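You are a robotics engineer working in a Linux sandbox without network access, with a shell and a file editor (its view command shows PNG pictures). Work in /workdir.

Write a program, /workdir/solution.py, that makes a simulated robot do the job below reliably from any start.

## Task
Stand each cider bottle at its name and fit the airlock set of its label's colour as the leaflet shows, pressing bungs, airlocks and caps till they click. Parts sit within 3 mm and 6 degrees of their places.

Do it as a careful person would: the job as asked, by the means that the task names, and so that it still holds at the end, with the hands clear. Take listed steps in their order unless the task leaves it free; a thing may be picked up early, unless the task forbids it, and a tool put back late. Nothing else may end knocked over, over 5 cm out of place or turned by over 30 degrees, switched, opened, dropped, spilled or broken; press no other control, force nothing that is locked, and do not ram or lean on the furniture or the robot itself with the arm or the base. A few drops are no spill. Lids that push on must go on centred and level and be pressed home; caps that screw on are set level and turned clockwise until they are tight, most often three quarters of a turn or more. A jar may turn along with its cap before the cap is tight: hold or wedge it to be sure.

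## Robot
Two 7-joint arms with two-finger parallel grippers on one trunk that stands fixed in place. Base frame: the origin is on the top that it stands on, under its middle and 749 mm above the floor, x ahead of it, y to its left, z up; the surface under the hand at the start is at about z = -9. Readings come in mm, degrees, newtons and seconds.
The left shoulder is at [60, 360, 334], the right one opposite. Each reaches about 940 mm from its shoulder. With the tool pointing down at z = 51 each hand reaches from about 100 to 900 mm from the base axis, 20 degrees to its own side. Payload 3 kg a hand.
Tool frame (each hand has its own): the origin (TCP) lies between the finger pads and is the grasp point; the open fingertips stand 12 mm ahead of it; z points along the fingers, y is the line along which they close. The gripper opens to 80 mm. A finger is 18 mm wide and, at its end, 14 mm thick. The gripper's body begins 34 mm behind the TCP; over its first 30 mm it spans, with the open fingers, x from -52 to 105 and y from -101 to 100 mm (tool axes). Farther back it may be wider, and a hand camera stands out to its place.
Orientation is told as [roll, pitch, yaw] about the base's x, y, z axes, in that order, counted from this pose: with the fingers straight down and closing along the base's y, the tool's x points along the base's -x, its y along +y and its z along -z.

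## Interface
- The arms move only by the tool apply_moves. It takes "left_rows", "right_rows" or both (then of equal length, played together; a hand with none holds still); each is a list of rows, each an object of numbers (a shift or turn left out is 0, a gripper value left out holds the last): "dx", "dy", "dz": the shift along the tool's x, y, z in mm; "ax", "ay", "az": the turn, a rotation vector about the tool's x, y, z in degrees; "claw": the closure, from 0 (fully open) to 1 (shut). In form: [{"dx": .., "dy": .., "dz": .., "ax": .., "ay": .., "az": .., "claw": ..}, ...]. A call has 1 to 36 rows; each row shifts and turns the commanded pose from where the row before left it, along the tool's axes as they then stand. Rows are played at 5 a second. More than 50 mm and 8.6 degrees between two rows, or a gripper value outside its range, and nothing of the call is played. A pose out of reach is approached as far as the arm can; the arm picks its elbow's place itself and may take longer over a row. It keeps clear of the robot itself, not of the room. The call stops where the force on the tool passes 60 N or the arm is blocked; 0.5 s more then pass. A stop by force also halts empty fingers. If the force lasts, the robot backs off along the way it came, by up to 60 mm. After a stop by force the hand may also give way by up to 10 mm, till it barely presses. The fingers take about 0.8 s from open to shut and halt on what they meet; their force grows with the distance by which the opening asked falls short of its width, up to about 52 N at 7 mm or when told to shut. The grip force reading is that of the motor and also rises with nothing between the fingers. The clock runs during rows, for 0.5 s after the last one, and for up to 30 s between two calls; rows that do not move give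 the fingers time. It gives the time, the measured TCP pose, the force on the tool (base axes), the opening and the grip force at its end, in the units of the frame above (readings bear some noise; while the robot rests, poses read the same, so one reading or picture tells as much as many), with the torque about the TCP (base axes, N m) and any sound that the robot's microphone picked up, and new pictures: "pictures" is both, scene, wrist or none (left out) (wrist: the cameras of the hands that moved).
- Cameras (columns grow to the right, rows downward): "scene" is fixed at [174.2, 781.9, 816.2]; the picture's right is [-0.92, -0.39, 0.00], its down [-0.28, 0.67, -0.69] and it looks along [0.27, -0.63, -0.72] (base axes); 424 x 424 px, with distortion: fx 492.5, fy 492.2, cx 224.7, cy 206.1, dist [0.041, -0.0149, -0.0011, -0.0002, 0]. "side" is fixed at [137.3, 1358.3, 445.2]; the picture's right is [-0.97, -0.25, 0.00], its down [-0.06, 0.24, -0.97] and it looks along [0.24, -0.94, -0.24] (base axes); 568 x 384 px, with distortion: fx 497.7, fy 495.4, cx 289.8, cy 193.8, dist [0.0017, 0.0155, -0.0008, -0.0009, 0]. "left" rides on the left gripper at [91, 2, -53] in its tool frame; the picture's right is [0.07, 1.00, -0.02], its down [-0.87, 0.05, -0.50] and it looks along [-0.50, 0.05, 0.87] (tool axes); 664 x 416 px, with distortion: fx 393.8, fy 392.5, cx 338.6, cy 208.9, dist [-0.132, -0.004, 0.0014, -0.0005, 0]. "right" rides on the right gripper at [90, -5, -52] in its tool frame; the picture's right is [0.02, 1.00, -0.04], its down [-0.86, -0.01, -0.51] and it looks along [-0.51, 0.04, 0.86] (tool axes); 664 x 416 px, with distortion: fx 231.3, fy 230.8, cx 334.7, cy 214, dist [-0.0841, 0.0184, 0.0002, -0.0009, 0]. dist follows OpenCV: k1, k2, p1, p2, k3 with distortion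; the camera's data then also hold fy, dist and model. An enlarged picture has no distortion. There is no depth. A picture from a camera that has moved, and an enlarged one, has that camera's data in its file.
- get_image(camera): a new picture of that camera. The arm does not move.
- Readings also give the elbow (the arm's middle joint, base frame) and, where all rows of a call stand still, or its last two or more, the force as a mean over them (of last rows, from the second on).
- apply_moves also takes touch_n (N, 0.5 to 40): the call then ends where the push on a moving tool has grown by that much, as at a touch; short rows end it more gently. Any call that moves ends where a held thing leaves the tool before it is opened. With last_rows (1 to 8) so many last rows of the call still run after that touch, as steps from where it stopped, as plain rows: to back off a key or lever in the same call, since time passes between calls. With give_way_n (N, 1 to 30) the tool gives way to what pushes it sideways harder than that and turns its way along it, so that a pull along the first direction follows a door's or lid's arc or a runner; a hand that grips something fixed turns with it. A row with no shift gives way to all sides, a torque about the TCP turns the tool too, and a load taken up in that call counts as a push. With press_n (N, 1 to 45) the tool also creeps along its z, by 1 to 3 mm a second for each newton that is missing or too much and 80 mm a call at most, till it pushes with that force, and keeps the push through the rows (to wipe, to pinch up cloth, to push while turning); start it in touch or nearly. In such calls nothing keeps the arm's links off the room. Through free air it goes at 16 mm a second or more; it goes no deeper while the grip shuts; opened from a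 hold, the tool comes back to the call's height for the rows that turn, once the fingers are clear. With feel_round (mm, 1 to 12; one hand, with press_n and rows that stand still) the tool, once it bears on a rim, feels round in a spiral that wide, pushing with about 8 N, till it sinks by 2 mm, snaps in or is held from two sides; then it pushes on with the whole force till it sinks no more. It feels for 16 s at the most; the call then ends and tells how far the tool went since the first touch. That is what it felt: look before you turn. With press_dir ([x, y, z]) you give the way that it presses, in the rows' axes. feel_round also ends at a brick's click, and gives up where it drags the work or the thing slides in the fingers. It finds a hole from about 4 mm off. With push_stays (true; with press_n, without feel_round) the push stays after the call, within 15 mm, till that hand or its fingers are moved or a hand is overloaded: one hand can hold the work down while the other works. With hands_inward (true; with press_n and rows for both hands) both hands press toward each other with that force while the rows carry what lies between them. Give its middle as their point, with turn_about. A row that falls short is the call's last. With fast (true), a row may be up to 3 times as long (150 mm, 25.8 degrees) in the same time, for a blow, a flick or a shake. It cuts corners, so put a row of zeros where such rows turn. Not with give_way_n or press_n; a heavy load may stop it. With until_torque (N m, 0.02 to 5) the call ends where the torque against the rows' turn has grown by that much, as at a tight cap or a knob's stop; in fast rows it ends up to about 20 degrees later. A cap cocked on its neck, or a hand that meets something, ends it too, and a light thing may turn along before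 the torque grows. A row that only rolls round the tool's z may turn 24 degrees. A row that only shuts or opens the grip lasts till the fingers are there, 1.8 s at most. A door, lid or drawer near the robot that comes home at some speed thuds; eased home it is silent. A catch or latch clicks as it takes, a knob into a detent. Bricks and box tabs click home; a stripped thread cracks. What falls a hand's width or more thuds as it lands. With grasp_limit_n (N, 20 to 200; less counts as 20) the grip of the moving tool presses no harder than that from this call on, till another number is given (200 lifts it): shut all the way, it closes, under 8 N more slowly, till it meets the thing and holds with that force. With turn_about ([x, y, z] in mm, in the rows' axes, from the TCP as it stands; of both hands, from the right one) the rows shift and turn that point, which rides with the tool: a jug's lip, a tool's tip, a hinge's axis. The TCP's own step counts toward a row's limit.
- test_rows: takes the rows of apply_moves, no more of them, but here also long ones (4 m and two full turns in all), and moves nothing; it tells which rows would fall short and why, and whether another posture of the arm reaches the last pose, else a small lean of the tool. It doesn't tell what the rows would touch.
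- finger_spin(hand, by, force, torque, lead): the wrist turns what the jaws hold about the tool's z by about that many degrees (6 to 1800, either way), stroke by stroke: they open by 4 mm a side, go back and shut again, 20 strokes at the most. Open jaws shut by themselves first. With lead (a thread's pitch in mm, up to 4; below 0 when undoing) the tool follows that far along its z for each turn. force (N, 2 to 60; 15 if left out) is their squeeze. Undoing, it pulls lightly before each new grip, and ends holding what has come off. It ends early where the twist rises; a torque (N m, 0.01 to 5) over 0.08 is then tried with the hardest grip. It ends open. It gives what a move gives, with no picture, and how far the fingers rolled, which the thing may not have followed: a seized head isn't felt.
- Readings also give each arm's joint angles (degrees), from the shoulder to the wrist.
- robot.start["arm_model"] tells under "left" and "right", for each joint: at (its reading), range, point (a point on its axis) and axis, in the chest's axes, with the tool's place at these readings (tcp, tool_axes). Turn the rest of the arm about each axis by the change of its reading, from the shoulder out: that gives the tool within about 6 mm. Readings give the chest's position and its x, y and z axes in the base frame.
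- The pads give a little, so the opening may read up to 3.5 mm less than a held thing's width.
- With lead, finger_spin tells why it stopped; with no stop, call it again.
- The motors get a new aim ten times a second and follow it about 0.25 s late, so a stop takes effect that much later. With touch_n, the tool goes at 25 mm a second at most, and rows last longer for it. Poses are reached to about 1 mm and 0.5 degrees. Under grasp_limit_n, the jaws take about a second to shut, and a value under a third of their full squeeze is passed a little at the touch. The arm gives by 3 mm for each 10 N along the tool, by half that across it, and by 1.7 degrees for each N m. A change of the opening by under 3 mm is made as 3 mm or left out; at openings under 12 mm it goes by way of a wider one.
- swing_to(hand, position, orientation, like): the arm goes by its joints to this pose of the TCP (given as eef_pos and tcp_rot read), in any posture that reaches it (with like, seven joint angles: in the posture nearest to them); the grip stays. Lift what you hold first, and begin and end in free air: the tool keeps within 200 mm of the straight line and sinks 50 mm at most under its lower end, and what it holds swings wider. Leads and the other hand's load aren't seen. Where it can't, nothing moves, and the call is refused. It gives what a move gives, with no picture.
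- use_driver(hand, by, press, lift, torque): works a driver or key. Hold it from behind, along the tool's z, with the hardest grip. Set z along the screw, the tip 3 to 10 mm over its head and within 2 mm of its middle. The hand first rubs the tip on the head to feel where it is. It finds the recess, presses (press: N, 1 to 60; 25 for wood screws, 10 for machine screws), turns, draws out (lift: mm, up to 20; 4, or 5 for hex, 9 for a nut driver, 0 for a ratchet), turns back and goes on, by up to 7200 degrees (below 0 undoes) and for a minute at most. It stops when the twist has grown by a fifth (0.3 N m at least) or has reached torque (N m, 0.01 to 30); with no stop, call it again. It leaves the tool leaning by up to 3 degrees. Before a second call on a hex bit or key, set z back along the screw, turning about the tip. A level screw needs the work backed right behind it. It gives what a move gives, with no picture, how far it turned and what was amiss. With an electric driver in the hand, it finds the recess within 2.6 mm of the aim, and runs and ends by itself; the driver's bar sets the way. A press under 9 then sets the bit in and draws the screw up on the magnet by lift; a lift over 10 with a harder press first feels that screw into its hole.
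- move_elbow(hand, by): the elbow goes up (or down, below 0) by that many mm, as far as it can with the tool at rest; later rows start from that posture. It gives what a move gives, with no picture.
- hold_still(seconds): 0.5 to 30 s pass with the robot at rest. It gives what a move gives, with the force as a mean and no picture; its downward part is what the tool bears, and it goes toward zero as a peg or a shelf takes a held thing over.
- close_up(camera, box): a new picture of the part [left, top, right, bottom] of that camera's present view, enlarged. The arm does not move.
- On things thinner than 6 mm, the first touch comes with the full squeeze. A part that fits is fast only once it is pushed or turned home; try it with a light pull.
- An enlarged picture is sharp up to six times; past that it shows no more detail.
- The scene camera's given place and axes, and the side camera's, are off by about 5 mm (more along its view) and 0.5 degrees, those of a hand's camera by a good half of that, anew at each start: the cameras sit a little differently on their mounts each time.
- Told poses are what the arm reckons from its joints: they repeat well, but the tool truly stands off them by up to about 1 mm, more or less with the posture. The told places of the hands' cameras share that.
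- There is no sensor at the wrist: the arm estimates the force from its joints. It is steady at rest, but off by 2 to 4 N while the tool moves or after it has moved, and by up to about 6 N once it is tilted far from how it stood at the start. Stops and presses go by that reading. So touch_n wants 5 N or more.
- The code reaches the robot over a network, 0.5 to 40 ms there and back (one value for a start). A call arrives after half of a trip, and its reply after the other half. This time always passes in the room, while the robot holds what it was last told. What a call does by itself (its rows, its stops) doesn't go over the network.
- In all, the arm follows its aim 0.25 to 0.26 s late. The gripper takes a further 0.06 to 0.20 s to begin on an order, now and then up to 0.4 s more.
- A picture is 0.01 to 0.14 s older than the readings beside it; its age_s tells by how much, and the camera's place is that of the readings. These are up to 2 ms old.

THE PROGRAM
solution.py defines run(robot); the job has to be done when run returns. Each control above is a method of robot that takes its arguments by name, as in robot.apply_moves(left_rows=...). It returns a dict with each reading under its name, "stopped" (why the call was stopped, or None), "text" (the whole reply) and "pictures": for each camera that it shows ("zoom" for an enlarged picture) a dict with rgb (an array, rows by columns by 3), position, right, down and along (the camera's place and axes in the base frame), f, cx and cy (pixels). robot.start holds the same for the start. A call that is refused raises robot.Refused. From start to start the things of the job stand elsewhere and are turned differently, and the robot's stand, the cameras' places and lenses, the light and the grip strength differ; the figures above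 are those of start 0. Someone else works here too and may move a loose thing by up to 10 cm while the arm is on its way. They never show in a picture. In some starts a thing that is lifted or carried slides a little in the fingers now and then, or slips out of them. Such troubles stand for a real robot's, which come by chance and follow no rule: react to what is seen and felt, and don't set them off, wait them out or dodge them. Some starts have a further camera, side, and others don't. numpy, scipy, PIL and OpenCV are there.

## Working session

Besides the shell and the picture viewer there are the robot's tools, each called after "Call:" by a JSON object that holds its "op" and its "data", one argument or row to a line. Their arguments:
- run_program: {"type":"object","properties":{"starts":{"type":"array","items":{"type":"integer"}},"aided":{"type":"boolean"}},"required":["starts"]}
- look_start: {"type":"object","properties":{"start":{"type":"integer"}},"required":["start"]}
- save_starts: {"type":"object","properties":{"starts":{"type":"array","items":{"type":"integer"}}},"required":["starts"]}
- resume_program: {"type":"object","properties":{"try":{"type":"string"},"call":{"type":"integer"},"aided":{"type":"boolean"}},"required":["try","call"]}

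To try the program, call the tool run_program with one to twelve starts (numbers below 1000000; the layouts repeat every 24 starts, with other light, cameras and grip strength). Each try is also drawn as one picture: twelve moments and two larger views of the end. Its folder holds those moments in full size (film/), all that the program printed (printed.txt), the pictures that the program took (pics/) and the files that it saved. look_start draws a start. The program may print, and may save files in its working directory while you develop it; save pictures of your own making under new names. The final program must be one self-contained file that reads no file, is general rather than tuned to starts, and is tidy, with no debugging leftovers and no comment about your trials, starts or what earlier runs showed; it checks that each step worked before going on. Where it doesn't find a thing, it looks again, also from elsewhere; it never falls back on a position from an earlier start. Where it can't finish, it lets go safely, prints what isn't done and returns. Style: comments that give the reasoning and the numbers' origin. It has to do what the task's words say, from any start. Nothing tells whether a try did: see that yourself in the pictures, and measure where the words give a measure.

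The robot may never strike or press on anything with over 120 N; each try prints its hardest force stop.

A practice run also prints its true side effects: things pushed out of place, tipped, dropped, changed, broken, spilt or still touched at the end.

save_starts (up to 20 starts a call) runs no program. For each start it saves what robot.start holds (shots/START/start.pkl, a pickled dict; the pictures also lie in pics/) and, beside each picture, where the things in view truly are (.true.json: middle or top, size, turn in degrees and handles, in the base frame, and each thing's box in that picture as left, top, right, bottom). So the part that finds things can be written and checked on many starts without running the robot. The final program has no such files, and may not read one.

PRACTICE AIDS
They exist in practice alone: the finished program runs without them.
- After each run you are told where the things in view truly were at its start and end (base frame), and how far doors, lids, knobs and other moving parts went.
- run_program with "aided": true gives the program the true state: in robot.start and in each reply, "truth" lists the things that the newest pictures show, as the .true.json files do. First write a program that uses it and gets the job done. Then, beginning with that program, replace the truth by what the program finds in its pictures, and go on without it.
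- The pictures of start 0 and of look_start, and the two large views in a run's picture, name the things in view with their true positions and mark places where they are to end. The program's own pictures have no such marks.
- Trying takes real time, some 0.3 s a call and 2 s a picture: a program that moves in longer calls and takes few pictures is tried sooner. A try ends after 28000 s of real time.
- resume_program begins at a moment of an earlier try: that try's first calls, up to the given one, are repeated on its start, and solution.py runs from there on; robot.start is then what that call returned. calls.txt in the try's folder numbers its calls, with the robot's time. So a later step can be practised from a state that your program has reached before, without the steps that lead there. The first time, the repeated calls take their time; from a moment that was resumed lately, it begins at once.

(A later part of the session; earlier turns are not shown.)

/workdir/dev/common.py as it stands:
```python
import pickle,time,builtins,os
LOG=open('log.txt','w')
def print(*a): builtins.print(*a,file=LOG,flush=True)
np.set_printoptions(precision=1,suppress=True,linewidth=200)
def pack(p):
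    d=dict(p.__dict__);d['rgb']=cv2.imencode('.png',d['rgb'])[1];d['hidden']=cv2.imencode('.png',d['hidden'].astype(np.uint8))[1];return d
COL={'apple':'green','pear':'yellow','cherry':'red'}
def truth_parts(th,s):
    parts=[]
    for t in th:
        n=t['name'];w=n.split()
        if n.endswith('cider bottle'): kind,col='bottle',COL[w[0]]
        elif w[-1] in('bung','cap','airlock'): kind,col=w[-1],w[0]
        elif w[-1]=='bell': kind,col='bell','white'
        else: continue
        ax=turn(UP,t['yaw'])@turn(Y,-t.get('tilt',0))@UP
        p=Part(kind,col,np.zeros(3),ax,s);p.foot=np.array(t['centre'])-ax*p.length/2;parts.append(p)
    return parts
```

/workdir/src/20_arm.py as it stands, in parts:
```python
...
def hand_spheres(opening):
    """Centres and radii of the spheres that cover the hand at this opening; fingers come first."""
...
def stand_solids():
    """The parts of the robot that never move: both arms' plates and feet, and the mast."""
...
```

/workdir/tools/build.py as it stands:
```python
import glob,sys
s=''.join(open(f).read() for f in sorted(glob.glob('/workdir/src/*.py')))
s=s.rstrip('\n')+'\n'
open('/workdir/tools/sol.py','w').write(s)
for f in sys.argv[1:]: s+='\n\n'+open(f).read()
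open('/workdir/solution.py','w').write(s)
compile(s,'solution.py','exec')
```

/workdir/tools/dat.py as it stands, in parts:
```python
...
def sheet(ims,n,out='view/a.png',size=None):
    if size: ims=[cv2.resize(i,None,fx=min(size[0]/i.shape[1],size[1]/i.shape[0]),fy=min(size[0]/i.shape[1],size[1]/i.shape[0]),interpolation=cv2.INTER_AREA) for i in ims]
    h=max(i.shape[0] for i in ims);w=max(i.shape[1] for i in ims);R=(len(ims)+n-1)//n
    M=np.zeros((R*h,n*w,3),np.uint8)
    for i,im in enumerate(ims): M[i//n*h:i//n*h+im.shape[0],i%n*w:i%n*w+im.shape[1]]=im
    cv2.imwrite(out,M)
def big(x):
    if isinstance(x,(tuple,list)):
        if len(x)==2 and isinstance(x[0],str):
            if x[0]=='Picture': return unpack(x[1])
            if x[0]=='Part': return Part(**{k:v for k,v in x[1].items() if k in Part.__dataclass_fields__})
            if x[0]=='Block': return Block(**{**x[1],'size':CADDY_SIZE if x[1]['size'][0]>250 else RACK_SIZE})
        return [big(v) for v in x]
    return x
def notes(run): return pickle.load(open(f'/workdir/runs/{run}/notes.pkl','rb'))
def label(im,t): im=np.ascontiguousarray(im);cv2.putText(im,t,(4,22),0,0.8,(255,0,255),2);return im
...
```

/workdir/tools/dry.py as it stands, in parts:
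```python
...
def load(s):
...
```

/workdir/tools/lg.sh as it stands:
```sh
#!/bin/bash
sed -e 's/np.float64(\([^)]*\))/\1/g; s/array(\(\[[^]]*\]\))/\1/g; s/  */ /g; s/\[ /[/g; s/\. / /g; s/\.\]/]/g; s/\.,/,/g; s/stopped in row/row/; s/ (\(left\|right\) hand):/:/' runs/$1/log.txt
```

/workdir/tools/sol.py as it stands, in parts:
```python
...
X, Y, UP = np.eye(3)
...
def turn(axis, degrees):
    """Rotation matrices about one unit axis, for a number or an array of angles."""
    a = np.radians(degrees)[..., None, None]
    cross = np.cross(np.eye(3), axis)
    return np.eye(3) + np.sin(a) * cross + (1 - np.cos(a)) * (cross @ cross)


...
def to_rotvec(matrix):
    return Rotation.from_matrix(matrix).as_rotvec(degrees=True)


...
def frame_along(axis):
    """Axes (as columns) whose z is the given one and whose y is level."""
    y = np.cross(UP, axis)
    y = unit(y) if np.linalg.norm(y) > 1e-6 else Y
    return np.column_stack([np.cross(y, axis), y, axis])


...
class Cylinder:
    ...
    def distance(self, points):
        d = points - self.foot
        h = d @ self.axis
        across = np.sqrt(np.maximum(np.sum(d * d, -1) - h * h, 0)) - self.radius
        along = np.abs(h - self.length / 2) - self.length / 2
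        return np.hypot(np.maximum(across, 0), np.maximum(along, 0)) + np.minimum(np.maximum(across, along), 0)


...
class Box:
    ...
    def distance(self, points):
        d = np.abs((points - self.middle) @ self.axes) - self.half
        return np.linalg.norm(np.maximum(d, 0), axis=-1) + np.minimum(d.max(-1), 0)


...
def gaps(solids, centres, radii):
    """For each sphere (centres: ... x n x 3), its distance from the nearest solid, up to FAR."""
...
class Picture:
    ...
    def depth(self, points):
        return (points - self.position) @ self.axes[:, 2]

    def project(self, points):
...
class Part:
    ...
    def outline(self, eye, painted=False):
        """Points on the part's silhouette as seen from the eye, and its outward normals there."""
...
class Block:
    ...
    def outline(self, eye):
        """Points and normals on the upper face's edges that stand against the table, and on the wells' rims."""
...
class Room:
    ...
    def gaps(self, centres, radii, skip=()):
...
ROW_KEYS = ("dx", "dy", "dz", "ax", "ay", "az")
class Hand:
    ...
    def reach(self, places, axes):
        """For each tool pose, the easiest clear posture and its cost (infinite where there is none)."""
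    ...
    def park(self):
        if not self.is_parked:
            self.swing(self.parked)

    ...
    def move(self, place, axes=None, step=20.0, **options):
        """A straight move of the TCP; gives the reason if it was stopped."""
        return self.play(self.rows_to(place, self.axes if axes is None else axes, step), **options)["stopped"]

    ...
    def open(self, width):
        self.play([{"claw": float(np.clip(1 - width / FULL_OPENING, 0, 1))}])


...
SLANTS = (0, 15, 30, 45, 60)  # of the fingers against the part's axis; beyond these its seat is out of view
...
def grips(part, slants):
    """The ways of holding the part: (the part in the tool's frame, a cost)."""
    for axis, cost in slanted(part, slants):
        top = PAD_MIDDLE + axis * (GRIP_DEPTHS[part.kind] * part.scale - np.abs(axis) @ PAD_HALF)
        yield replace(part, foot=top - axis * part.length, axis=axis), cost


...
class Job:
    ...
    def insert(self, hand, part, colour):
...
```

Call:
{"op": "run_program", "data": {
  "starts": [3,9,13],
  "aided": true
}}

```text
start 3: the program ran to its end; ended at 677 s after 519 calls; force stops 0; side effects: none; picture: runs/018_start3/film.png
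truly, at the start (base frame, mm): bottle caddy middle [283.0, 86.0, 12.0], turned -92.0 degrees; apple cider bottle middle [295.0, 514.0, 68.0], turned 154.0 degrees; airlock bell middle [191.0, 38.0, 13.0], turned 86.0 degrees; pear cider bottle middle [511.0, 376.0, 68.0], turned -167.0 degrees; airlock bell middle [406.0, -3.0, 13.0], turned -31.0 degrees; cherry cider bottle middle [311.0, 351.0, 68.0], turned 9.0 degrees; airlock bell middle [91.0, -111.0, 13.0], turned 15.0 degrees; green bung middle [118.0, -44.0, 9.0], turned 107.0 degrees; green airlock middle [500.0, -258.0, 12.0], turned -68.0 degrees; green airlock cap middle [197.0, -229.0, 2.0], turned 121.0 degrees; yellow bung middle [409.0, 132.0, 9.0], turned 131.0 degrees; yellow airlock middle [500.0, -68.0, 12.0], turned -120.0 degrees; yellow airlock cap middle [304.0, -332.0, 2.0], turned -140.0 degrees; red bung middle [252.0, -170.0, 9.0], turned -160.0 degrees; red airlock middle [368.0, -117.0, 12.0], turned 66.0 degrees; red airlock cap middle [286.0, -241.0, 2.0], turned -115.0 degrees
truly, at the end (base frame, mm): bottle caddy middle [283.0, 85.0, 12.0], turned -92.0 degrees; apple cider bottle middle [287.0, 180.0, 75.0], turned 73.0 degrees; airlock bell middle [278.0, -11.0, 186.0], turned 159.0 degrees; pear cider bottle middle [283.0, 84.0, 75.0], turned -98.0 degrees; airlock bell middle [284.0, 84.0, 186.0], turned -42.0 degrees; cherry cider bottle middle [280.0, -9.0, 75.0], turned 49.0 degrees; airlock bell middle [288.0, 180.0, 186.0], turned 21.0 degrees; green bung middle [287.0, 180.0, 146.0], turned 124.0 degrees; green airlock middle [287.0, 180.0, 177.0], turned 10.0 degrees; green airlock cap middle [287.0, 180.0, 214.0], turned 49.0 degrees; yellow bung middle [283.0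, 84.0, 146.0], turned -13.0 degrees; yellow airlock middle [283.0, 84.0, 177.0], turned 40.0 degrees; yellow airlock cap middle [283.0, 84.0, 214.0], turned 81.0 degrees; red bung middle [280.0, -9.0, 146.0], turned 108.0 degrees; red airlock middle [280.0, -9.0, 177.0], turned -15.0 degrees; red airlock cap middle [280.0, -9.0, 214.0], turned 106.0 degrees

start 9: the program ran to its end; ended at 682 s after 524 calls; force stops 0; side effects: none; picture: runs/018_start9/film.png
truly, at the start (base frame, mm): bottle caddy middle [319.0, 71.0, 9.0], turned -94.0 degrees; apple cider bottle middle [264.0, 334.0, 65.0], turned 162.0 degrees; airlock bell middle [343.0, 318.0, 10.0], turned 118.0 degrees; pear cider bottle middle [469.0, 236.0, 65.0], turned -153.0 degrees; airlock bell middle [400.0, -38.0, 10.0], turned 59.0 degrees; cherry cider bottle middle [360.0, 468.0, 65.0], turned -48.0 degrees; airlock bell middle [456.0, -254.0, 10.0], turned 156.0 degrees; green bung middle [156.0, -31.0, 6.0], turned -99.0 degrees; green airlock middle [434.0, -377.0, 10.0], turned 143.0 degrees; green airlock cap middle [287.0, -229.0, -1.0], turned -149.0 degrees; yellow bung middle [246.0, -153.0, 6.0], turned -95.0 degrees; yellow airlock middle [538.0, -172.0, 10.0], turned 29.0 degrees; yellow airlock cap middle [208.0, -235.0, -1.0], turned -124.0 degrees; red bung middle [450.0, 165.0, 6.0], turned 31.0 degrees; red airlock middle [363.0, -212.0, 42.0], turned -71.0 degrees; red airlock cap middle [34.0, -209.0, -1.0], turned -86.0 degrees
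truly, at the end (base frame, mm): bottle caddy middle [319.0, 71.0, 9.0], turned -94.0 degrees; apple cider bottle middle [326.0, 166.0, 73.0], turned -159.0 degrees; airlock bell middle [318.0, 69.0, 185.0], turned 62.0 degrees; pear cider bottle middle [318.0, 70.0, 73.0], turned 167.0 degrees; airlock bell middle [312.0, -23.0, 185.0], turned 107.0 degrees; cherry cider bottle middle [311.0, -24.0, 73.0], turned -98.0 degrees; airlock bell middle [324.0, 167.0, 185.0], turned -168.0 degrees; green bung middle [326.0, 166.0, 144.0], turned 150.0 degrees; green airlock middle [326.0, 166.0, 176.0], turned 7.0 degrees; green airlock cap middle [326.0, 166.0, 213.0], turned -28.0 degrees; yellow bung middle [318.0, 70.0, 144.0], turned -98.0 degrees; yellow airlock middle [318.0, 70.0, 176.0], turned -20.0 degrees; yellow airlock cap middle [318.0, 70.0, 213.0], turned 171.0 degrees; red bung middle [311.0, -24.0, 144.0], turned -104.0 degrees; red airlock middle [311.0, -24.0, 176.0], turned -20.0 degrees; red airlock cap middle [34.0, -209.0, -1.0], turned -86.0 degrees

start 13: the program ran to its end; ended at 546 s after 418 calls; force stops 0; side effects: none; picture: runs/018_start13/film.png
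truly, at the start (base frame, mm): bottle caddy middle [206.0, 92.0, 14.0], turned -86.0 degrees; apple cider bottle middle [195.0, 409.0, 72.0], turned 77.0 degrees; airlock bell middle [349.0, 221.0, 15.0], turned -112.0 degrees; pear cider bottle middle [390.0, 336.0, 72.0], turned -109.0 degrees; airlock bell middle [352.0, -50.0, 15.0], turned -151.0 degrees; cherry cider bottle middle [282.0, 529.0, 72.0], turned -48.0 degrees; airlock bell middle [499.0, 155.0, 15.0], turned 179.0 degrees; green bung middle [375.0, 171.0, 11.0], turned 74.0 degrees; green airlock middle [472.0, -317.0, 14.0], turned -84.0 degrees; green airlock cap middle [189.0, -233.0, 4.0], turned 104.0 degrees; yellow bung middle [108.0, -71.0, 11.0], turned -172.0 degrees; yellow airlock middle [536.0, -15.0, 14.0], turned 110.0 degrees; yellow airlock cap middle [336.0, -253.0, 4.0], turned -15.0 degrees; red bung middle [195.0, -141.0, 11.0], turned 63.0 degrees; red airlock middle [442.0, -86.0, 47.0], turned 40.0 degrees; red airlock cap middle [367.0, -162.0, 4.0], turned -54.0 degrees
truly, at the end (base frame, mm): bottle caddy middle [206.0, 92.0, 14.0], turned -86.0 degrees; apple cider bottle middle [200.0, 190.0, 79.0], turned 94.0 degrees; airlock bell middle [349.0, 221.0, 15.0], turned -112.0 degrees; pear cider bottle middle [207.0, 92.0, 79.0], turned -89.0 degrees; airlock bell middle [199.0, 191.0, 194.0], turned 129.0 degrees; cherry cider bottle middle [214.0, -6.0, 79.0], turned -135.0 degrees; airlock bell middle [212.0, -6.0, 194.0], turned 3.0 degrees; green bung middle [200.0, 190.0, 152.0], turned 74.0 degrees; green airlock middle [200.0, 190.0, 184.0], turned -5.0 degrees; green airlock cap middle [200.0, 190.0, 222.0], turned 34.0 degrees; yellow bung middle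 [207.0, 92.0, 152.0], turned 148.0 degrees; yellow airlock middle [536.0, -15.0, 14.0], turned 110.0 degrees; yellow airlock cap middle [336.0, -253.0, 4.0], turned -15.0 degrees; red bung middle [214.0, -6.0, 152.0], turned 137.0 degrees; red airlock middle [214.0, -6.0, 184.0], turned -70.0 degrees; red airlock cap middle [214.0, -6.0, 222.0], turned 107.0 degrees
```

```bash
cd /workdir && cat > tools/sm.sh <<'E'
#!/bin/bash
# one line per part, plus anything unusual
for r in "$@"; do echo "== $r"; tools/lg.sh $r | awk '
/ calibrated /{match($0,/scale=[0-9.]+/);printf "%s ",substr($0,RSTART,11)}
/ found /{$1="";print}
/ plan /{printf "%s-%s %s%s/%s%s ",substr($3,1,1),$4,substr($5,1,1),$6,$7,($8=="None"?"":"*")}
/^#[0-9]+ touch /{printf "dz%s ",$5}
/ done /{printf "%s; ",$5}
/REFUSED/{n++;next}
/TROUBLE|FELT|SEAT|search|top touch|blocked|thud|MOVED|left the|leaves|SLID|REPORT|passed/{printf "\n  %s\n",substr($0,1,170)}
END{printf "\n  refused %d\n",n}' | grep -v '^$'; done
E
chmod +x tools/sm.sh; tools/sm.sh 018_start3 018_start9 018_start13; tools/lg.sh 018_start3 | sed -n '/plan yellow cap/,/done yellow cap/p' | cut -c1-130;  tools/lg.sh 018_start3 | grep -E "measure.*(bell|cap|airlock)|load.*(bell|cap)" | tail -24 | cut -c1-100
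```

```text
== 018_start3
scale=0.947  found [0.86, 0.77, 0.61, 0.95, 0.82, 0.95, 0.71, 0.59, 0.91, 0.83, 0.88, 0.96, 0.98, 0.96, 0.86]
y-bottle l2.7/0 dz0.5] ; g-bottle l6.1/30 dz0.4] ; r-bottle r3.0/15 dz-0.5] ; y-bung r0.6/0 dz1.4] snap; g-bung l5.9/30 dz1.9] snap; r-bung l0.9/0 dz2 snap; y-airlock r7.1/45 dz-0.1] snap; g-airlock l9.4/60 dz0.1] snap; r-airlock l16.4/90* r-airlock l7.9/60 dz0.3] snap; w-bell r1.0/0 dz-0.7] ; w-bell l4.1/15 dz0.6] ; w-bell r3.6/0 dz-0.6] ; y-cap l3.3/15 
  #95 TROUBLE the yellow cap is not where it was 
  #96 search yellow cap [0.9457667019098551] [267.8 -380.5 1.9] 
y-cap l5.2/-15 dz2.2] snap; g-cap l4.0/15 dz2.8] snap; r-cap l0.9/0 dz1.8] snap; 
  refused 0
== 018_start9
scale=0.952  found [0.84, 0.68, 0.67, 0.93, 0.81, 0.65, 0.67, 0.64, 0.35, 0.87, 0.69, 0.76, 0.98, 0.96, 0.79]
  #8 search red airlock [0.4602331545706616] [362 -212.2 42.2] 
y-bottle r0.5/0 dz0.7] ; g-bottle r3.6/15 dz0.7] ; r-bottle l3.8/15 dz0.3] ; y-bung l1.5/0 dz1.9] snap; g-bung r3.1/0 dz0.3] snap; r-bung r0.9/0 dz2.1] snap; y-airlock l9.2/60 dz0.1] snap; g-airlock r8.3/60 dz0.9] snap; r-airlock l0.6/0 dz2 snap; w-bell r2.9/15 dz0.4] ; w-bell r0.9/0 dz0.1] ; w-bell r3.9/0 dz1.2] ; y-cap l2.6/15 dz1.1] ; 
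  #101 top touch [0.5 0.2 1.2] 
g-cap l3.0/0 dz1 ; 
  #110 top touch [0.1 -0.2 1 ] 
r-cap l6.6/-30  510 swing_to it found no way there; nothing moved [35 -207 61]
 511 swing_to it found no way there; nothing moved [35 -207 61]
  #112 TROUBLE the arm did not get where it was sent 
r-cap l6.6/-30  513 swing_to it found no way there; nothing moved [35 -207 61]
  #114 TROUBLE the arm did not get where it was sent 
r-cap l6.6/-30  515 swing_to it found no way there; nothing moved [35 -207 61]
  #116 TROUBLE the arm did not get where it was sent 
  refused 0
== 018_start13
scale=0.976  found [0.8, 0.89, 0.6, 0.98, 0.77, 0.92, 0.69, 0.72, 0.34, 0.93, 0.81, 0.98, 0.97, 0.96, 0.91]
  #6 search red airlock [0.5479141822679636] [441.1 -86.3 46.9] 
y-bottle r2.3/0 dz-0.6] ; g-bottle r8.7/45  168 swing_to it found no way there; nothing moved [347 335 588]
 169 swing_to it found no way there; nothing moved [347 335 588]
  #18 SEAT NOT SEEN 
dz0.4] ; r-bottle l5.3/30 dz0.5] ; y-bung l6.2/15 dz1.8] snap; g-bung r2.7/15 dz1.6] snap; r-bung l1.4/0 dz1.6] snap; 
  #50 TROUBLE no hand can get at the yellow airlock and bring it to its place 
  #51 TROUBLE no hand can get at the yellow airlock and bring it to its place 
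  #52 TROUBLE no hand can get at the yellow airlock and bring it to its place 
g-airlock r7.8/45 dz-0.2] snap; r-airlock l1.1/0 dz0.6] snap; w-bell r3.3/15 dz-0.3] ; w-bell l1.0/0 dz0.1] ; g-cap l7.4/-30 dz0.1] snap; r-cap l1.1/0 dz0.6] snap; 
  refused 0
#93 plan yellow cap left 3.3 15 None 
 427 apply l 559.2 [270 722.9 464.4] F [0.4 2 2.3] w 48.6 
#94 measure yellow cap [-13.7 8.1 0 ] -0.0 0.14 | err [24.5 57.1 -0 ] prior [38.3 49 -0.1] tilt 0
#95 TROUBLE the yellow cap is not where it was 
#96 search yellow cap [0.9457667019098551] [267.8 -380.5 1.9] 
#97 plan yellow cap left 5.2 -15 None 
 436 apply l 572.5 [304.7 -229.3 217 ] F [-0.8 2.7 0.9] w 48.6 
#98 measure yellow cap [-0.5 0.1 0 ] 0.98 1.0 | err [0.3 0.6 -0 ] prior [0.8 0.5 -0.1] tilt 0
 441 apply l 580.9 [266.8 -379.5 62.3] F [-0.5 2.7 1 ] w 48.6 
 442 apply l 583.5 [268.4 -379.9 12.6] F [0.1 3.5 4.1] w 48.6 
 443 apply l 584.8 [268.5 -379.9 12.6] F [-0.8 2.7 3.3] w 36.5 
 444 apply l 586.4 [267.9 -379.4 63 ] F [-0.4 3.6 -1 ] w 36.5 
#99 load yellow cap [0.7 0.3 -0.2] 1.1 0.98 | err [0.8 0.3 0.1] prior [0.9 -0.3 -0.3] tilt -0
#100 measure yellow airlock [-1 1.7 -0 ] 0.23 0.81 | err [0.8 0.6 -0.4] prior [1.8 -1.1 -0.4] tilt 0
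 450 apply l 594.8 [283.1 83.6 238.8] F [-0.1 2 3 ] w 36.5 
 451 apply l 596.8 [283.3 83.2 225.7] F [-0.7 0.3 3.8] w 36.5 row 7: TOUCH 
#101 touch [0.1 -0.5 2.2] 
 452 apply l 597.5 [283.7 82.7 225.7] F [-2.6 1.6 11.4] w 36.5 
 453 apply l 598.2 [283.8 82.6 225.7] F [-2.5 2.6 18.6] w 36.5 
 454 apply l 599.0 [284.1 82.8 223.9] F [-2 1.4 20.3] w 36.8 
 455 apply l 599.7 [284.2 82.6 221.1] F [-2.4 2.5 22.5] w 36.8 
 456 apply l 600.4 [284.6 82.4 220.4] F [-2.2 2.8 25.3] w 36.7 
 457 apply l 601.2 [284.9 81.6 220.3] F [-2.7 4.1 32.3] w 36.5 
 458 apply l 601.9 [285.4 81 219.9] F [-3.4 4.8 39.1] w 36.5 
 459 apply l 602.6 [284.7 81.9 213.7] F [-1.3 6.2 28.9] w 37.0 snap
 460 apply l 603.6 [284.4 82.7 213.5] F [-0.3 1.6 10.3] w 36.8 
 461 apply l 604.3 [283.6 82.8 213.8] F [0.1 1.7 8.2] w 36.8 
 462 apply l 605.6 [283.6 82.9 213.8] F [-2.6 2.3 0.8] w 48.9 
 463 apply l 607.2 [283 84.4 260.8] F [0.2 2.2 0.5] w 48.9 
#102 measure yellow cap [0.9 -0.7 0.1] 0.98 1.0 | err [0.8 -0.1 -0.6] prior [-0.2 0.6 -0.8] tilt 0
#103 done yellow cap snap 
#74 load white bell [0.4 0.2 -0.2] 1.1 0.98 | err [0.1 -0.5 0.2] prior [-0.1 -0.1 0 ] tilt -0
#75 measure yellow airlock [1 -1.7 -0.3] 0.42 0.59 | err [1.8 -1.1 -0.4] prior [0.9 0.6 -0.1] tilt 0
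#77 measure white bell [-1.4 1.5 0.1] 0.86 1.0 | err [-0.5 0.4 -0.6] prior [0.8 -1.1 -0.7] tilt 0
#80 measure white bell [-0.4 -0.3 0.1] 0.85 1.0 | err [-0.4 -0.3 -0.5] prior [0 0 -0.6] tilt 0
#81 load white bell [0.4 0.3 -0.6] 0.8 0.98 | err [-0.3 -0.3 -0.2] prior [-0.8 0.2 -0.7] tilt -0
#82 measure green airlock [1.3 -0.4 -0.3] 0.4 0.66 | err [2.2 -0.3 -0.1] prior [0.9 0.1 0.2] tilt 0
#84 measure white bell [-1.7 1.3 0.2] 0.84 1.0 | err [-0.6 -0 -0.3] prior [1.2 -1.3 -0.5] tilt 0
#87 measure white bell [0.4 0.4 0.1] 0.99 1.0 | err [0.4 0.4 -0.6] prior [0 0 -0.6] tilt 0
#88 load white bell [1.1 0.2 -0.3] 3.7 0.95 | err [-0.8 -0.7 0.5] prior [-0.1 0.2 0.2] tilt 1
#89 measure red airlock [-1.3 -0.1 -0.1] 0.35 0.9 | err [-1.3 -0 0.3] prior [-0 0.1 0.4] tilt 0
#91 measure white bell [-1 -0.8 0.1] 0.97 1.0 | err [-0.3 0.2 0 ] prior [0.7 1 -0 ] tilt 0
#94 measure yellow cap [-13.7 8.1 0 ] -0.0 0.14 | err [24.5 57.1 -0 ] prior [38.3 49 -0.1] tilt 0
#98 measure yellow cap [-0.5 0.1 0 ] 0.98 1.0 | err [0.3 0.6 -0 ] prior [0.8 0.5 -0.1] tilt 0
#99 load yellow cap [0.7 0.3 -0.2] 1.1 0.98 | err [0.8 0.3 0.1] prior [0.9 -0.3 -0.3] tilt -0
#100 measure yellow airlock [-1 1.7 -0 ] 0.23 0.81 | err [0.8 0.6 -0.4] prior [1.8 -1.1 -0.4] tilt 0
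#102 measure yellow cap [0.9 -0.7 0.1] 0.98 1.0 | err [0.8 -0.1 -0.6] prior [-0.2 0.6 -0.8] tilt 0
#105 measure green cap [0.9 -1 0 ] 0.92 0.99 | err [0.2 -1.2 -0 ] prior [-0.8 -0.3 -0.1] tilt 0
#106 load green cap [0.4 0.4 -0.8] 0.4 1.0 | err [-0.3 -0.2 0.8] prior [-0.7 0.4 0.2] tilt -0
#107 measure green airlock [-0.6 0.1 -0.3] 0.39 0.69 | err [1.6 -0.2 -0.5] prior [2.2 -0.3 -0.1] til
#109 measure green cap [-2.6 1.1 0.4] 0.89 1.0 | err [-2 0.9 -0.5] prior [0.6 -0.2 -0.8] tilt 0
#112 measure red cap [1.3 -0.7 0.1] 0.96 0.99 | err [0.8 0.3 0 ] prior [-0.5 1 -0.1] tilt 0
#113 load red cap [0.6 0.6 -0.4] 0.7 1.0 | err [0.6 -0.5 -0 ] prior [-0.2 -0.3 -0.4] tilt -0
#114 measure red airlock [1.6 -0.2 -0 ] 0.34 0.82 | err [0.3 -0.2 0.3] prior [-1.3 -0 0.3] tilt 0
#116 measure red cap [-0.6 -0.7 0 ] 0.97 1.0 | err [-0.3 -0.9 -0.1] prior [0.3 -0.2 -0.1] tilt 0
```

```bash
cd /workdir && tools/lg.sh 018_start9 | sed -n '/load yellow cap/,/plan green cap/p' | cut -c1-110;tools/lg.sh 018_start9 | sed -n '/plan red cap/,/#113/p' | cut -c1-140 | head; tools/lg.sh 018_start13 | sed -n '/load red cap/,/done red cap/p' | cut -c1-110
```

```text
#95 load yellow cap [0.2 0.1 0.2] 0.1 1.0 | err [-0.2 -0.5 -0.3] prior [-0.4 -0.4 -0.1] tilt -0
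#96 measure yellow airlock [1.4 -1 -0 ] 0.43 0.75 | err [-0.1 -0.4 -0.7] prior [-1.6 0.6 -0.6] tilt 0
 427 apply l 559.7 [317.7 69.3 238.1] F [-0.2 -0.2 -2.1] w 37.1 
 428 apply l 561.7 [319.1 69.2 223.8] F [0.2 0.7 -1.9] w 36.9 row 7: TOUCH 
#97 touch [0.5 -0.2 1.1] 
 429 apply l 562.5 [319.4 69.3 223.5] F [-0.6 0.5 2.5] w 36.9 
 430 apply l 563.2 [320.3 68.5 222.9] F [-1.3 1.6 9.7] w 37.1 
 431 apply l 563.9 [319.7 68.6 219.7] F [-1.1 1.2 9.2] w 36.8 
 432 apply l 564.6 [321 68.3 219.4] F [-2.2 1.5 14.5] w 36.7 
 433 apply l 565.9 [320 68.8 213.1] F [0.7 0.3 7.3] w 37.1 
 434 apply l 567.4 [320 68.8 213.2] F [1 -0.1 -3 ] w 49.1 
 435 apply l 568.9 [318.6 69.9 259.2] F [-0.2 0.1 -1.7] w 49.1 
 436 apply l 569.6 [320.6 68.6 263 ] F [-0.8 0.6 -1.9] w 49.1 
#98 measure yellow cap [-1.9 0.6 0.4] 0.95 0.99 | err [-2 0.2 -1.4] prior [-0.1 -0.4 -1.8] tilt 0
#99 done yellow cap 
 441 apply r 578.5 [269.7 -723.7 463.8] F [-3.5 -0.6 -0.2] w 0.0 
#100 measure yellow cap [1.4 1.4 0.2] 0.96 1.0 | err [-0.7 1.7 -1.2] prior [-2 0.2 -1.4] tilt 0
 446 apply r 585.7 [317.1 71.8 242.9] F [-2.5 -1 0.2] w 0.0 
 447 apply r 587.6 [317.8 71.9 231.7] F [-2.9 -0.3 2.5] w 0.0 row 6: TOUCH 
#101 top touch [0.5 0.2 1.2] 
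 448 apply r 588.3 [317.9 72.1 231.6] F [-2.6 -0.5 8 ] w 0.0 
 449 apply r 589.0 [317.5 72.6 231.5] F [-2.7 -1.3 13.8] w 0.0 
 450 apply r 589.8 [317.8 72.6 231.4] F [-2.9 -2.7 19.7] w 0.0 
 451 apply r 590.5 [318.4 73.2 231.4] F [-3.4 -3.2 23.8] w 0.0 
 452 apply r 591.2 [318.5 73.2 230.4] F [-3.6 -4.4 28.4] w 0.0 snap
 453 apply r 592.1 [317.9 72.9 230.3] F [-2.9 -2.8 13.7] w 0.0 
 454 apply r 592.9 [317.7 72.4 230.3] F [-2.4 -1 9.4] w 0.0 
 455 apply r 594.4 [317 71.9 277.2] F [-2.8 0.1 -1.5] w 0.0 
 456 apply r 595.1 [317.7 72.1 280.4] F [-2.5 0.8 -2.2] w 0.0 
#102 plan green cap left 3.0 0 None 
#111 plan red cap left 6.6 -30 None 
 508 apply l 663.0 [269.6 723.7 464.2] F [0.2 -0.2 -3 ] w 48.6 
 REFUSED 510 swing_to it found no way there; nothing moved [35 -207 61]
 REFUSED 511 swing_to it found no way there; nothing moved [35 -207 61]
 512 apply l 671.1 [58 -207.6 67.8] F [-2.9 -0.9 -1.9] w 48.6 
#112 TROUBLE the arm did not get where it was sent 
#113 plan red cap left 6.6 -30 None 
#115 plan red cap left 6.6 -30 None 
 515 apply l 673.9 [58.2 -207.4 67.8] F [-2.7 -1 -1.9] w 48.6 
 REFUSED 515 swing_to it found no way there; nothing moved [35 -207 61]
#90 load red cap [0 0.6 -0.3] 0.1 0.91 | err [-1.5 -0.3 -0.2] prior [-1.3 0.3 -0.5] tilt -0
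#91 measure red airlock [-0.1 0.3 0 ] 0.32 0.86 | err [-1.3 -0.2 -0 ] prior [-1.2 -0.5 -0 ] tilt 0
 409 apply l 535.2 [213.1 -5.3 245.4] F [0.9 1.9 1.7] w 38.0 
 410 apply l 537.2 [213.6 -6 230.9] F [0.2 3.3 0.7] w 38.0 row 7: TOUCH snap
#92 touch [0.3 -0.2 0.6] 
 411 apply l 538.2 [213.6 -6 230.8] F [0.2 2.7 0.2] w 49.9 
 412 apply l 539.7 [213.2 -6.2 281.2] F [-0.6 2.9 -1.2] w 49.9 
#93 measure red cap [-0.4 -0.1 0.1] 0.91 1.0 | err [-1.7 -0.2 -0.2] prior [-1.3 -0.2 -0.3] tilt 0
#94 done red cap snap 
```

```bash
cd /workdir && cat > dev/tr.py <<'E'
def run(robot):
    J=Job(robot);L,R=J.hands;room=J.room;room.table=-9
    for h in J.hands: h.move(np.append(h.place[:2], 420), step=40);h.open(48)
    L.park();R.park();room.unseen=[]
    rng=np.random.default_rng(0);out=[]
    for h in(L,R):
        n=0
        while n<120:
            sp=np.array([rng.uniform(20,220),rng.uniform(-560,560),rng.choice([-9,-9,130])])
            part=Part('cap','red',sp,UP,1.0);held,_=list(grips(part,SLANTS))[rng.integers(9)]
            axes=turn(UP,rng.uniform(0,360))@frame_along(held.axis).T;place=part.foot-axes@held.foot
            c,r=hand_spheres(48);S=place+c@axes.T;g=room.gaps(S,r)
            if not 1<g.min()<39: continue
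            post,cost=h.reach(place[None],axes[None])
            if cost[0]>12: continue
            rv=to_rotvec(h.axes.T@axes)
            rep=robot.test_rows(**{h.name+'_rows':[dict(zip(ROW_KEYS,np.append(h.axes.T@(place-h.place),rv).tolist()))]})
            if n==0: print({k:v for k,v in rep.items() if k!='pictures'})
            out.append((h.name,place,axes,post[0],g.min(),rep['text']));n+=1
    pickle.dump(out,open('/workdir/data/tr.pkl','wb'))
E
python3 tools/build.py dev/common.py dev/tr.py
```

```text
(no output)
```

Call:
{"op": "run_program", "data": {
  "starts": [9],
  "aided": true
}}

```text
start 9: the program ran to its end; ended at 19 s after 247 calls; force stops 0; side effects: none; picture: runs/019_start9/film.png
truly, at the start (base frame, mm): bottle caddy middle [319.0, 71.0, 9.0], turned -94.0 degrees; apple cider bottle middle [264.0, 334.0, 65.0], turned 162.0 degrees; airlock bell middle [343.0, 318.0, 10.0], turned 118.0 degrees; pear cider bottle middle [469.0, 236.0, 65.0], turned -153.0 degrees; airlock bell middle [400.0, -38.0, 10.0], turned 59.0 degrees; cherry cider bottle middle [360.0, 468.0, 65.0], turned -48.0 degrees; airlock bell middle [456.0, -254.0, 10.0], turned 156.0 degrees; green bung middle [156.0, -31.0, 6.0], turned -99.0 degrees; green airlock middle [434.0, -377.0, 10.0], turned 143.0 degrees; green airlock cap middle [287.0, -229.0, -1.0], turned -149.0 degrees; yellow bung middle [246.0, -153.0, 6.0], turned -95.0 degrees; yellow airlock middle [538.0, -172.0, 10.0], turned 29.0 degrees; yellow airlock cap middle [208.0, -235.0, -1.0], turned -124.0 degrees; red bung middle [450.0, 165.0, 6.0], turned 31.0 degrees; red airlock middle [363.0, -212.0, 42.0], turned -71.0 degrees; red airlock cap middle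 [34.0, -209.0, -1.0], turned -86.0 degrees
truly, at the end (base frame, mm): bottle caddy middle [319.0, 71.0, 9.0], turned -94.0 degrees; apple cider bottle middle [264.0, 334.0, 65.0], turned 162.0 degrees; airlock bell middle [343.0, 318.0, 10.0], turned 118.0 degrees; pear cider bottle middle [469.0, 236.0, 65.0], turned -153.0 degrees; airlock bell middle [400.0, -38.0, 10.0], turned 59.0 degrees; cherry cider bottle middle [360.0, 468.0, 65.0], turned -48.0 degrees; airlock bell middle [456.0, -254.0, 10.0], turned 156.0 degrees; green bung middle [156.0, -31.0, 6.0], turned -99.0 degrees; green airlock middle [434.0, -377.0, 10.0], turned 143.0 degrees; green airlock cap middle [287.0, -229.0, -1.0], turned -149.0 degrees; yellow bung middle [246.0, -153.0, 6.0], turned -95.0 degrees; yellow airlock middle [538.0, -172.0, 10.0], turned 29.0 degrees; yellow airlock cap middle [208.0, -235.0, -1.0], turned -124.0 degrees; red bung middle [450.0, 165.0, 6.0], turned 31.0 degrees; red airlock middle [363.0, -212.0, 42.0], turned -71.0 degrees; red airlock cap middle [34.0, -209.0, -1.0], turned -86.0 degrees
```

```bash
cd /workdir && head -c 900 runs/019_start9/log.txt; python3 - <<'E'
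import pickle,re,collections
D=pickle.load(open('/workdir/data/tr.pkl','rb'))
c=collections.Counter(re.sub(r'-?[\d.]+','N',d[5]) for d in D)
for k,v in c.most_common(14): print(v,k[:330])
E
```

```text
{'stopped': None, 'text': "left hand would fall short: row 1 (row 1: the arm would meet the robot's body; short by 374.0 mm and 47.0 degrees; another posture of the arm reaches the last pose)", 'left hand would fall short': "row 1 (row 1: the arm would meet the robot's body; short by 374.0 mm and 47.0 degrees; another posture of the arm reaches the last pose)", 'truth': [{'name': 'bottle caddy', 'centre': [319.0, 71.0, 9.0], 'size': [287.0, 96.0, 31.0], 'yaw': -94.0, 'tilt': 0, 'foot_top_z': [-6.0, 24.0]}, {'name': 'apple cider bottle', 'centre': [264.0, 334.0, 65.0], 'size': [59.0, 59.0, 143.0], 'yaw': 162.0, 'tilt': 0, 'foot_top_z': [-6.0, 137.0]}, {'name': 'airlock bell', 'centre': [343.0, 318.0, 10.0], 'size': [22.0, 22.0, 33.0], 'yaw': 118.0, 'tilt': 0, 'foot_top_z': [-6.0, 26.0]}, {'name': 'pear cider bottle', 'centre': [469.0, 236.0, 65.0], 'size': [59.0, 59.0, 143.0], 'yaw': -15369 left hand would fall short: row N (row N: the arm would meet the robot's body; short by N mm and N degrees; another posture of the arm reaches the last pose)
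61 right hand would fall short: row N (row N: the arm would meet the robot's body; short by N mm and N degrees; another posture of the arm reaches the last pose)
39 every row is in reach
18 right hand would fall short: row N (row N: the arm would meet the robot's body; short by N mm and N degrees; no clear posture reaches the last pose from here; it does with the tool turned by [N, N, N] degrees about the base axes)
14 left hand would fall short: row N (row N: the arm would meet the robot's body; short by N mm and N degrees; no clear posture reaches the last pose from here; it does with the tool turned by [N, N, N] degrees about the base axes)
13 left hand would fall short: row N (row N: joint N, N at its end (N is at the shoulder); short by N mm and N degrees; another posture of the arm reaches the last pose)
13 right hand would fall short: row N (row N: joint N, N at its end (N is at the shoulder); short by N mm and N degrees; another posture of the arm reaches the last pose)
3 right hand would fall short: row N (row N: joint N at its end (N is at the shoulder); short by N mm and N degrees; another posture of the arm reaches the last pose)
3 right hand would fall short: row N (row N: joint N, N at its end (N is at the shoulder); short by N mm and N degrees; no clear posture reaches the last pose from here; it does with the tool turned by [N, N, N] degrees about the base axes)
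2 left hand would fall short: row N (row N: joint N at its end (N is at the shoulder); short by N mm and N degrees; another posture of the arm reaches the last pose)
1 left hand would fall short: row N (row N: joint N at its end (N is at the shoulder); short by N mm and N degrees; no clear posture reaches the last pose from here; it does with the tool turned by [N, N, N] degrees about the base axes)
1 left hand would fall short: row N (row N: joint N, N at its end (N is at the shoulder); short by N mm and N degrees; no clear posture reaches the last pose from here)
1 left hand would fall short: row N (row N: joint N, N at its end (N is at the shoulder); short by N mm and N degrees; no clear posture reaches the last pose from here; it does with the tool turned by [N, N, N] degrees about the base axes)
1 right hand would fall short: row N (row N: the arm would meet the robot's body; short by N mm and N degrees; no clear posture reaches the last pose from here)
```

```bash
cd /workdir && cat > /tmp/t5.py <<'E'
import sys;sys.path.insert(0,'tools')
from dry import *
room,L,R,_=load(9);D=pickle.load(open('data/tr.pkl','rb'));S=stand_solids();c,r=hand_spheres(48)
rows=[]
for n,pl,ax,post,g,t in D:
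    P=pl+c@ax.T;bad='no clear' in t
    G=[min((S[i].distance(P)-r).min() for i in I) for I in((0,1,2),(3,8),(4,9),(5,10),(6,7,11,12))]
    own=(pl[1]>0)==(n=='left');rows.append([bad,own,*pl,*G])
rows=np.array(rows,float);np.set_printoptions(precision=0)
for name,k in(('mast',rows[:,5]<40),('own',(rows[:,5]>=40)&(rows[:,1]==1)),('other',(rows[:,5]>=40)&(rows[:,1]==0))):
    for z in(0,1):
        A=rows[k&((rows[:,4]>100)==z)];g=A[:,5] if name=='mast' else A[:,8]
        print(name,z,'bad',np.sort(g[A[:,0]==1]),'good',np.sort(g[A[:,0]==0])[:22])
print(rows[(rows[:,0]==1)&(rows[:,4]<100)&(rows[:,8]>35)])
E
python3 /tmp/t5.py
```

```text
mast 0 bad [21. 22. 23. 32. 33. 37.] good [1. 2. 2. 2. 2. 3. 3. 3. 3. 4. 4. 5. 6. 6. 6. 7. 7. 8. 8. 9. 9. 9.]
mast 1 bad [5.] good [ 5.  5. 13. 14. 16. 16. 16. 16. 17. 17. 17. 17. 17. 22. 22. 22. 25. 25. 25. 25. 27. 27.]
own 0 bad [ 2.  8. 16. 19. 19. 20. 20. 25. 26. 31. 33. 33. 33. 36. 38.] good [24. 31. 32. 36. 37. 39. 41. 41. 43. 43. 43. 44. 44. 47. 47. 49. 49. 52. 53. 54. 54. 56.]
own 1 bad [ 8. 22. 22.] good []
other 0 bad [12. 19. 21. 26. 28. 28. 28. 30. 31. 34. 41.] good [34. 39. 43. 44. 49. 49. 51. 52. 53. 54. 54. 57. 58. 60. 61. 64. 64. 65. 67. 70. 70. 73.]
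other 1 bad [ 9. 19. 28. 38.] good [ 9. 36. 37. 37.]
[[   1.    1.  195.  275.    8.  227.    7.   26.   38.   63.]
 [   1.    1.  200.  270.    8.  248.   10.   24.   36.   62.]
 [   1.    0.   47. -170.    8.   23.   23.   25.   37.   32.]
 [   1.    0.   75.  166.    7.   33.   39.   34.   44.   45.]
 [   1.    0.   44.  135.    8.   53.   30.   29.   41.   17.]]
```

```bash
cd /workdir && cat > tools/show.py <<'E'
import sys;sys.path.insert(0,'/workdir/tools')
from dat import *
ims=[];N=None
for a in sys.argv[1:]:
    if 'start' in a: run=a;N=notes(run);continue
    tag,d,tr=N[int(a)];d=big(d);pic=d[0];T=[t for t in d[1:3] if isinstance(t,(Part,Block))][-1:]
    im=pic.rgb[:,:,::-1].copy();im[pic.hidden]=im[pic.hidden]*(1,.8,.8)
    for t in T:
        P=t.outline(pic.position)[0];P=P[pic.depth(P)>20]
        for u in pic.project(P): cv2.circle(im,(int(u[0]*4),int(u[1]*4)),5,(255,0,255),-1,cv2.LINE_AA,2)
    ims.append(label(im,f'{run[4:]} {a} {tag}'))
sheet(ims,3,size=(500,400))
E
python3 tools/show.py 018_start3 75 77 82 84 107 114 018_start13 16 17 018_start9 5
```

```text
(no output)
```

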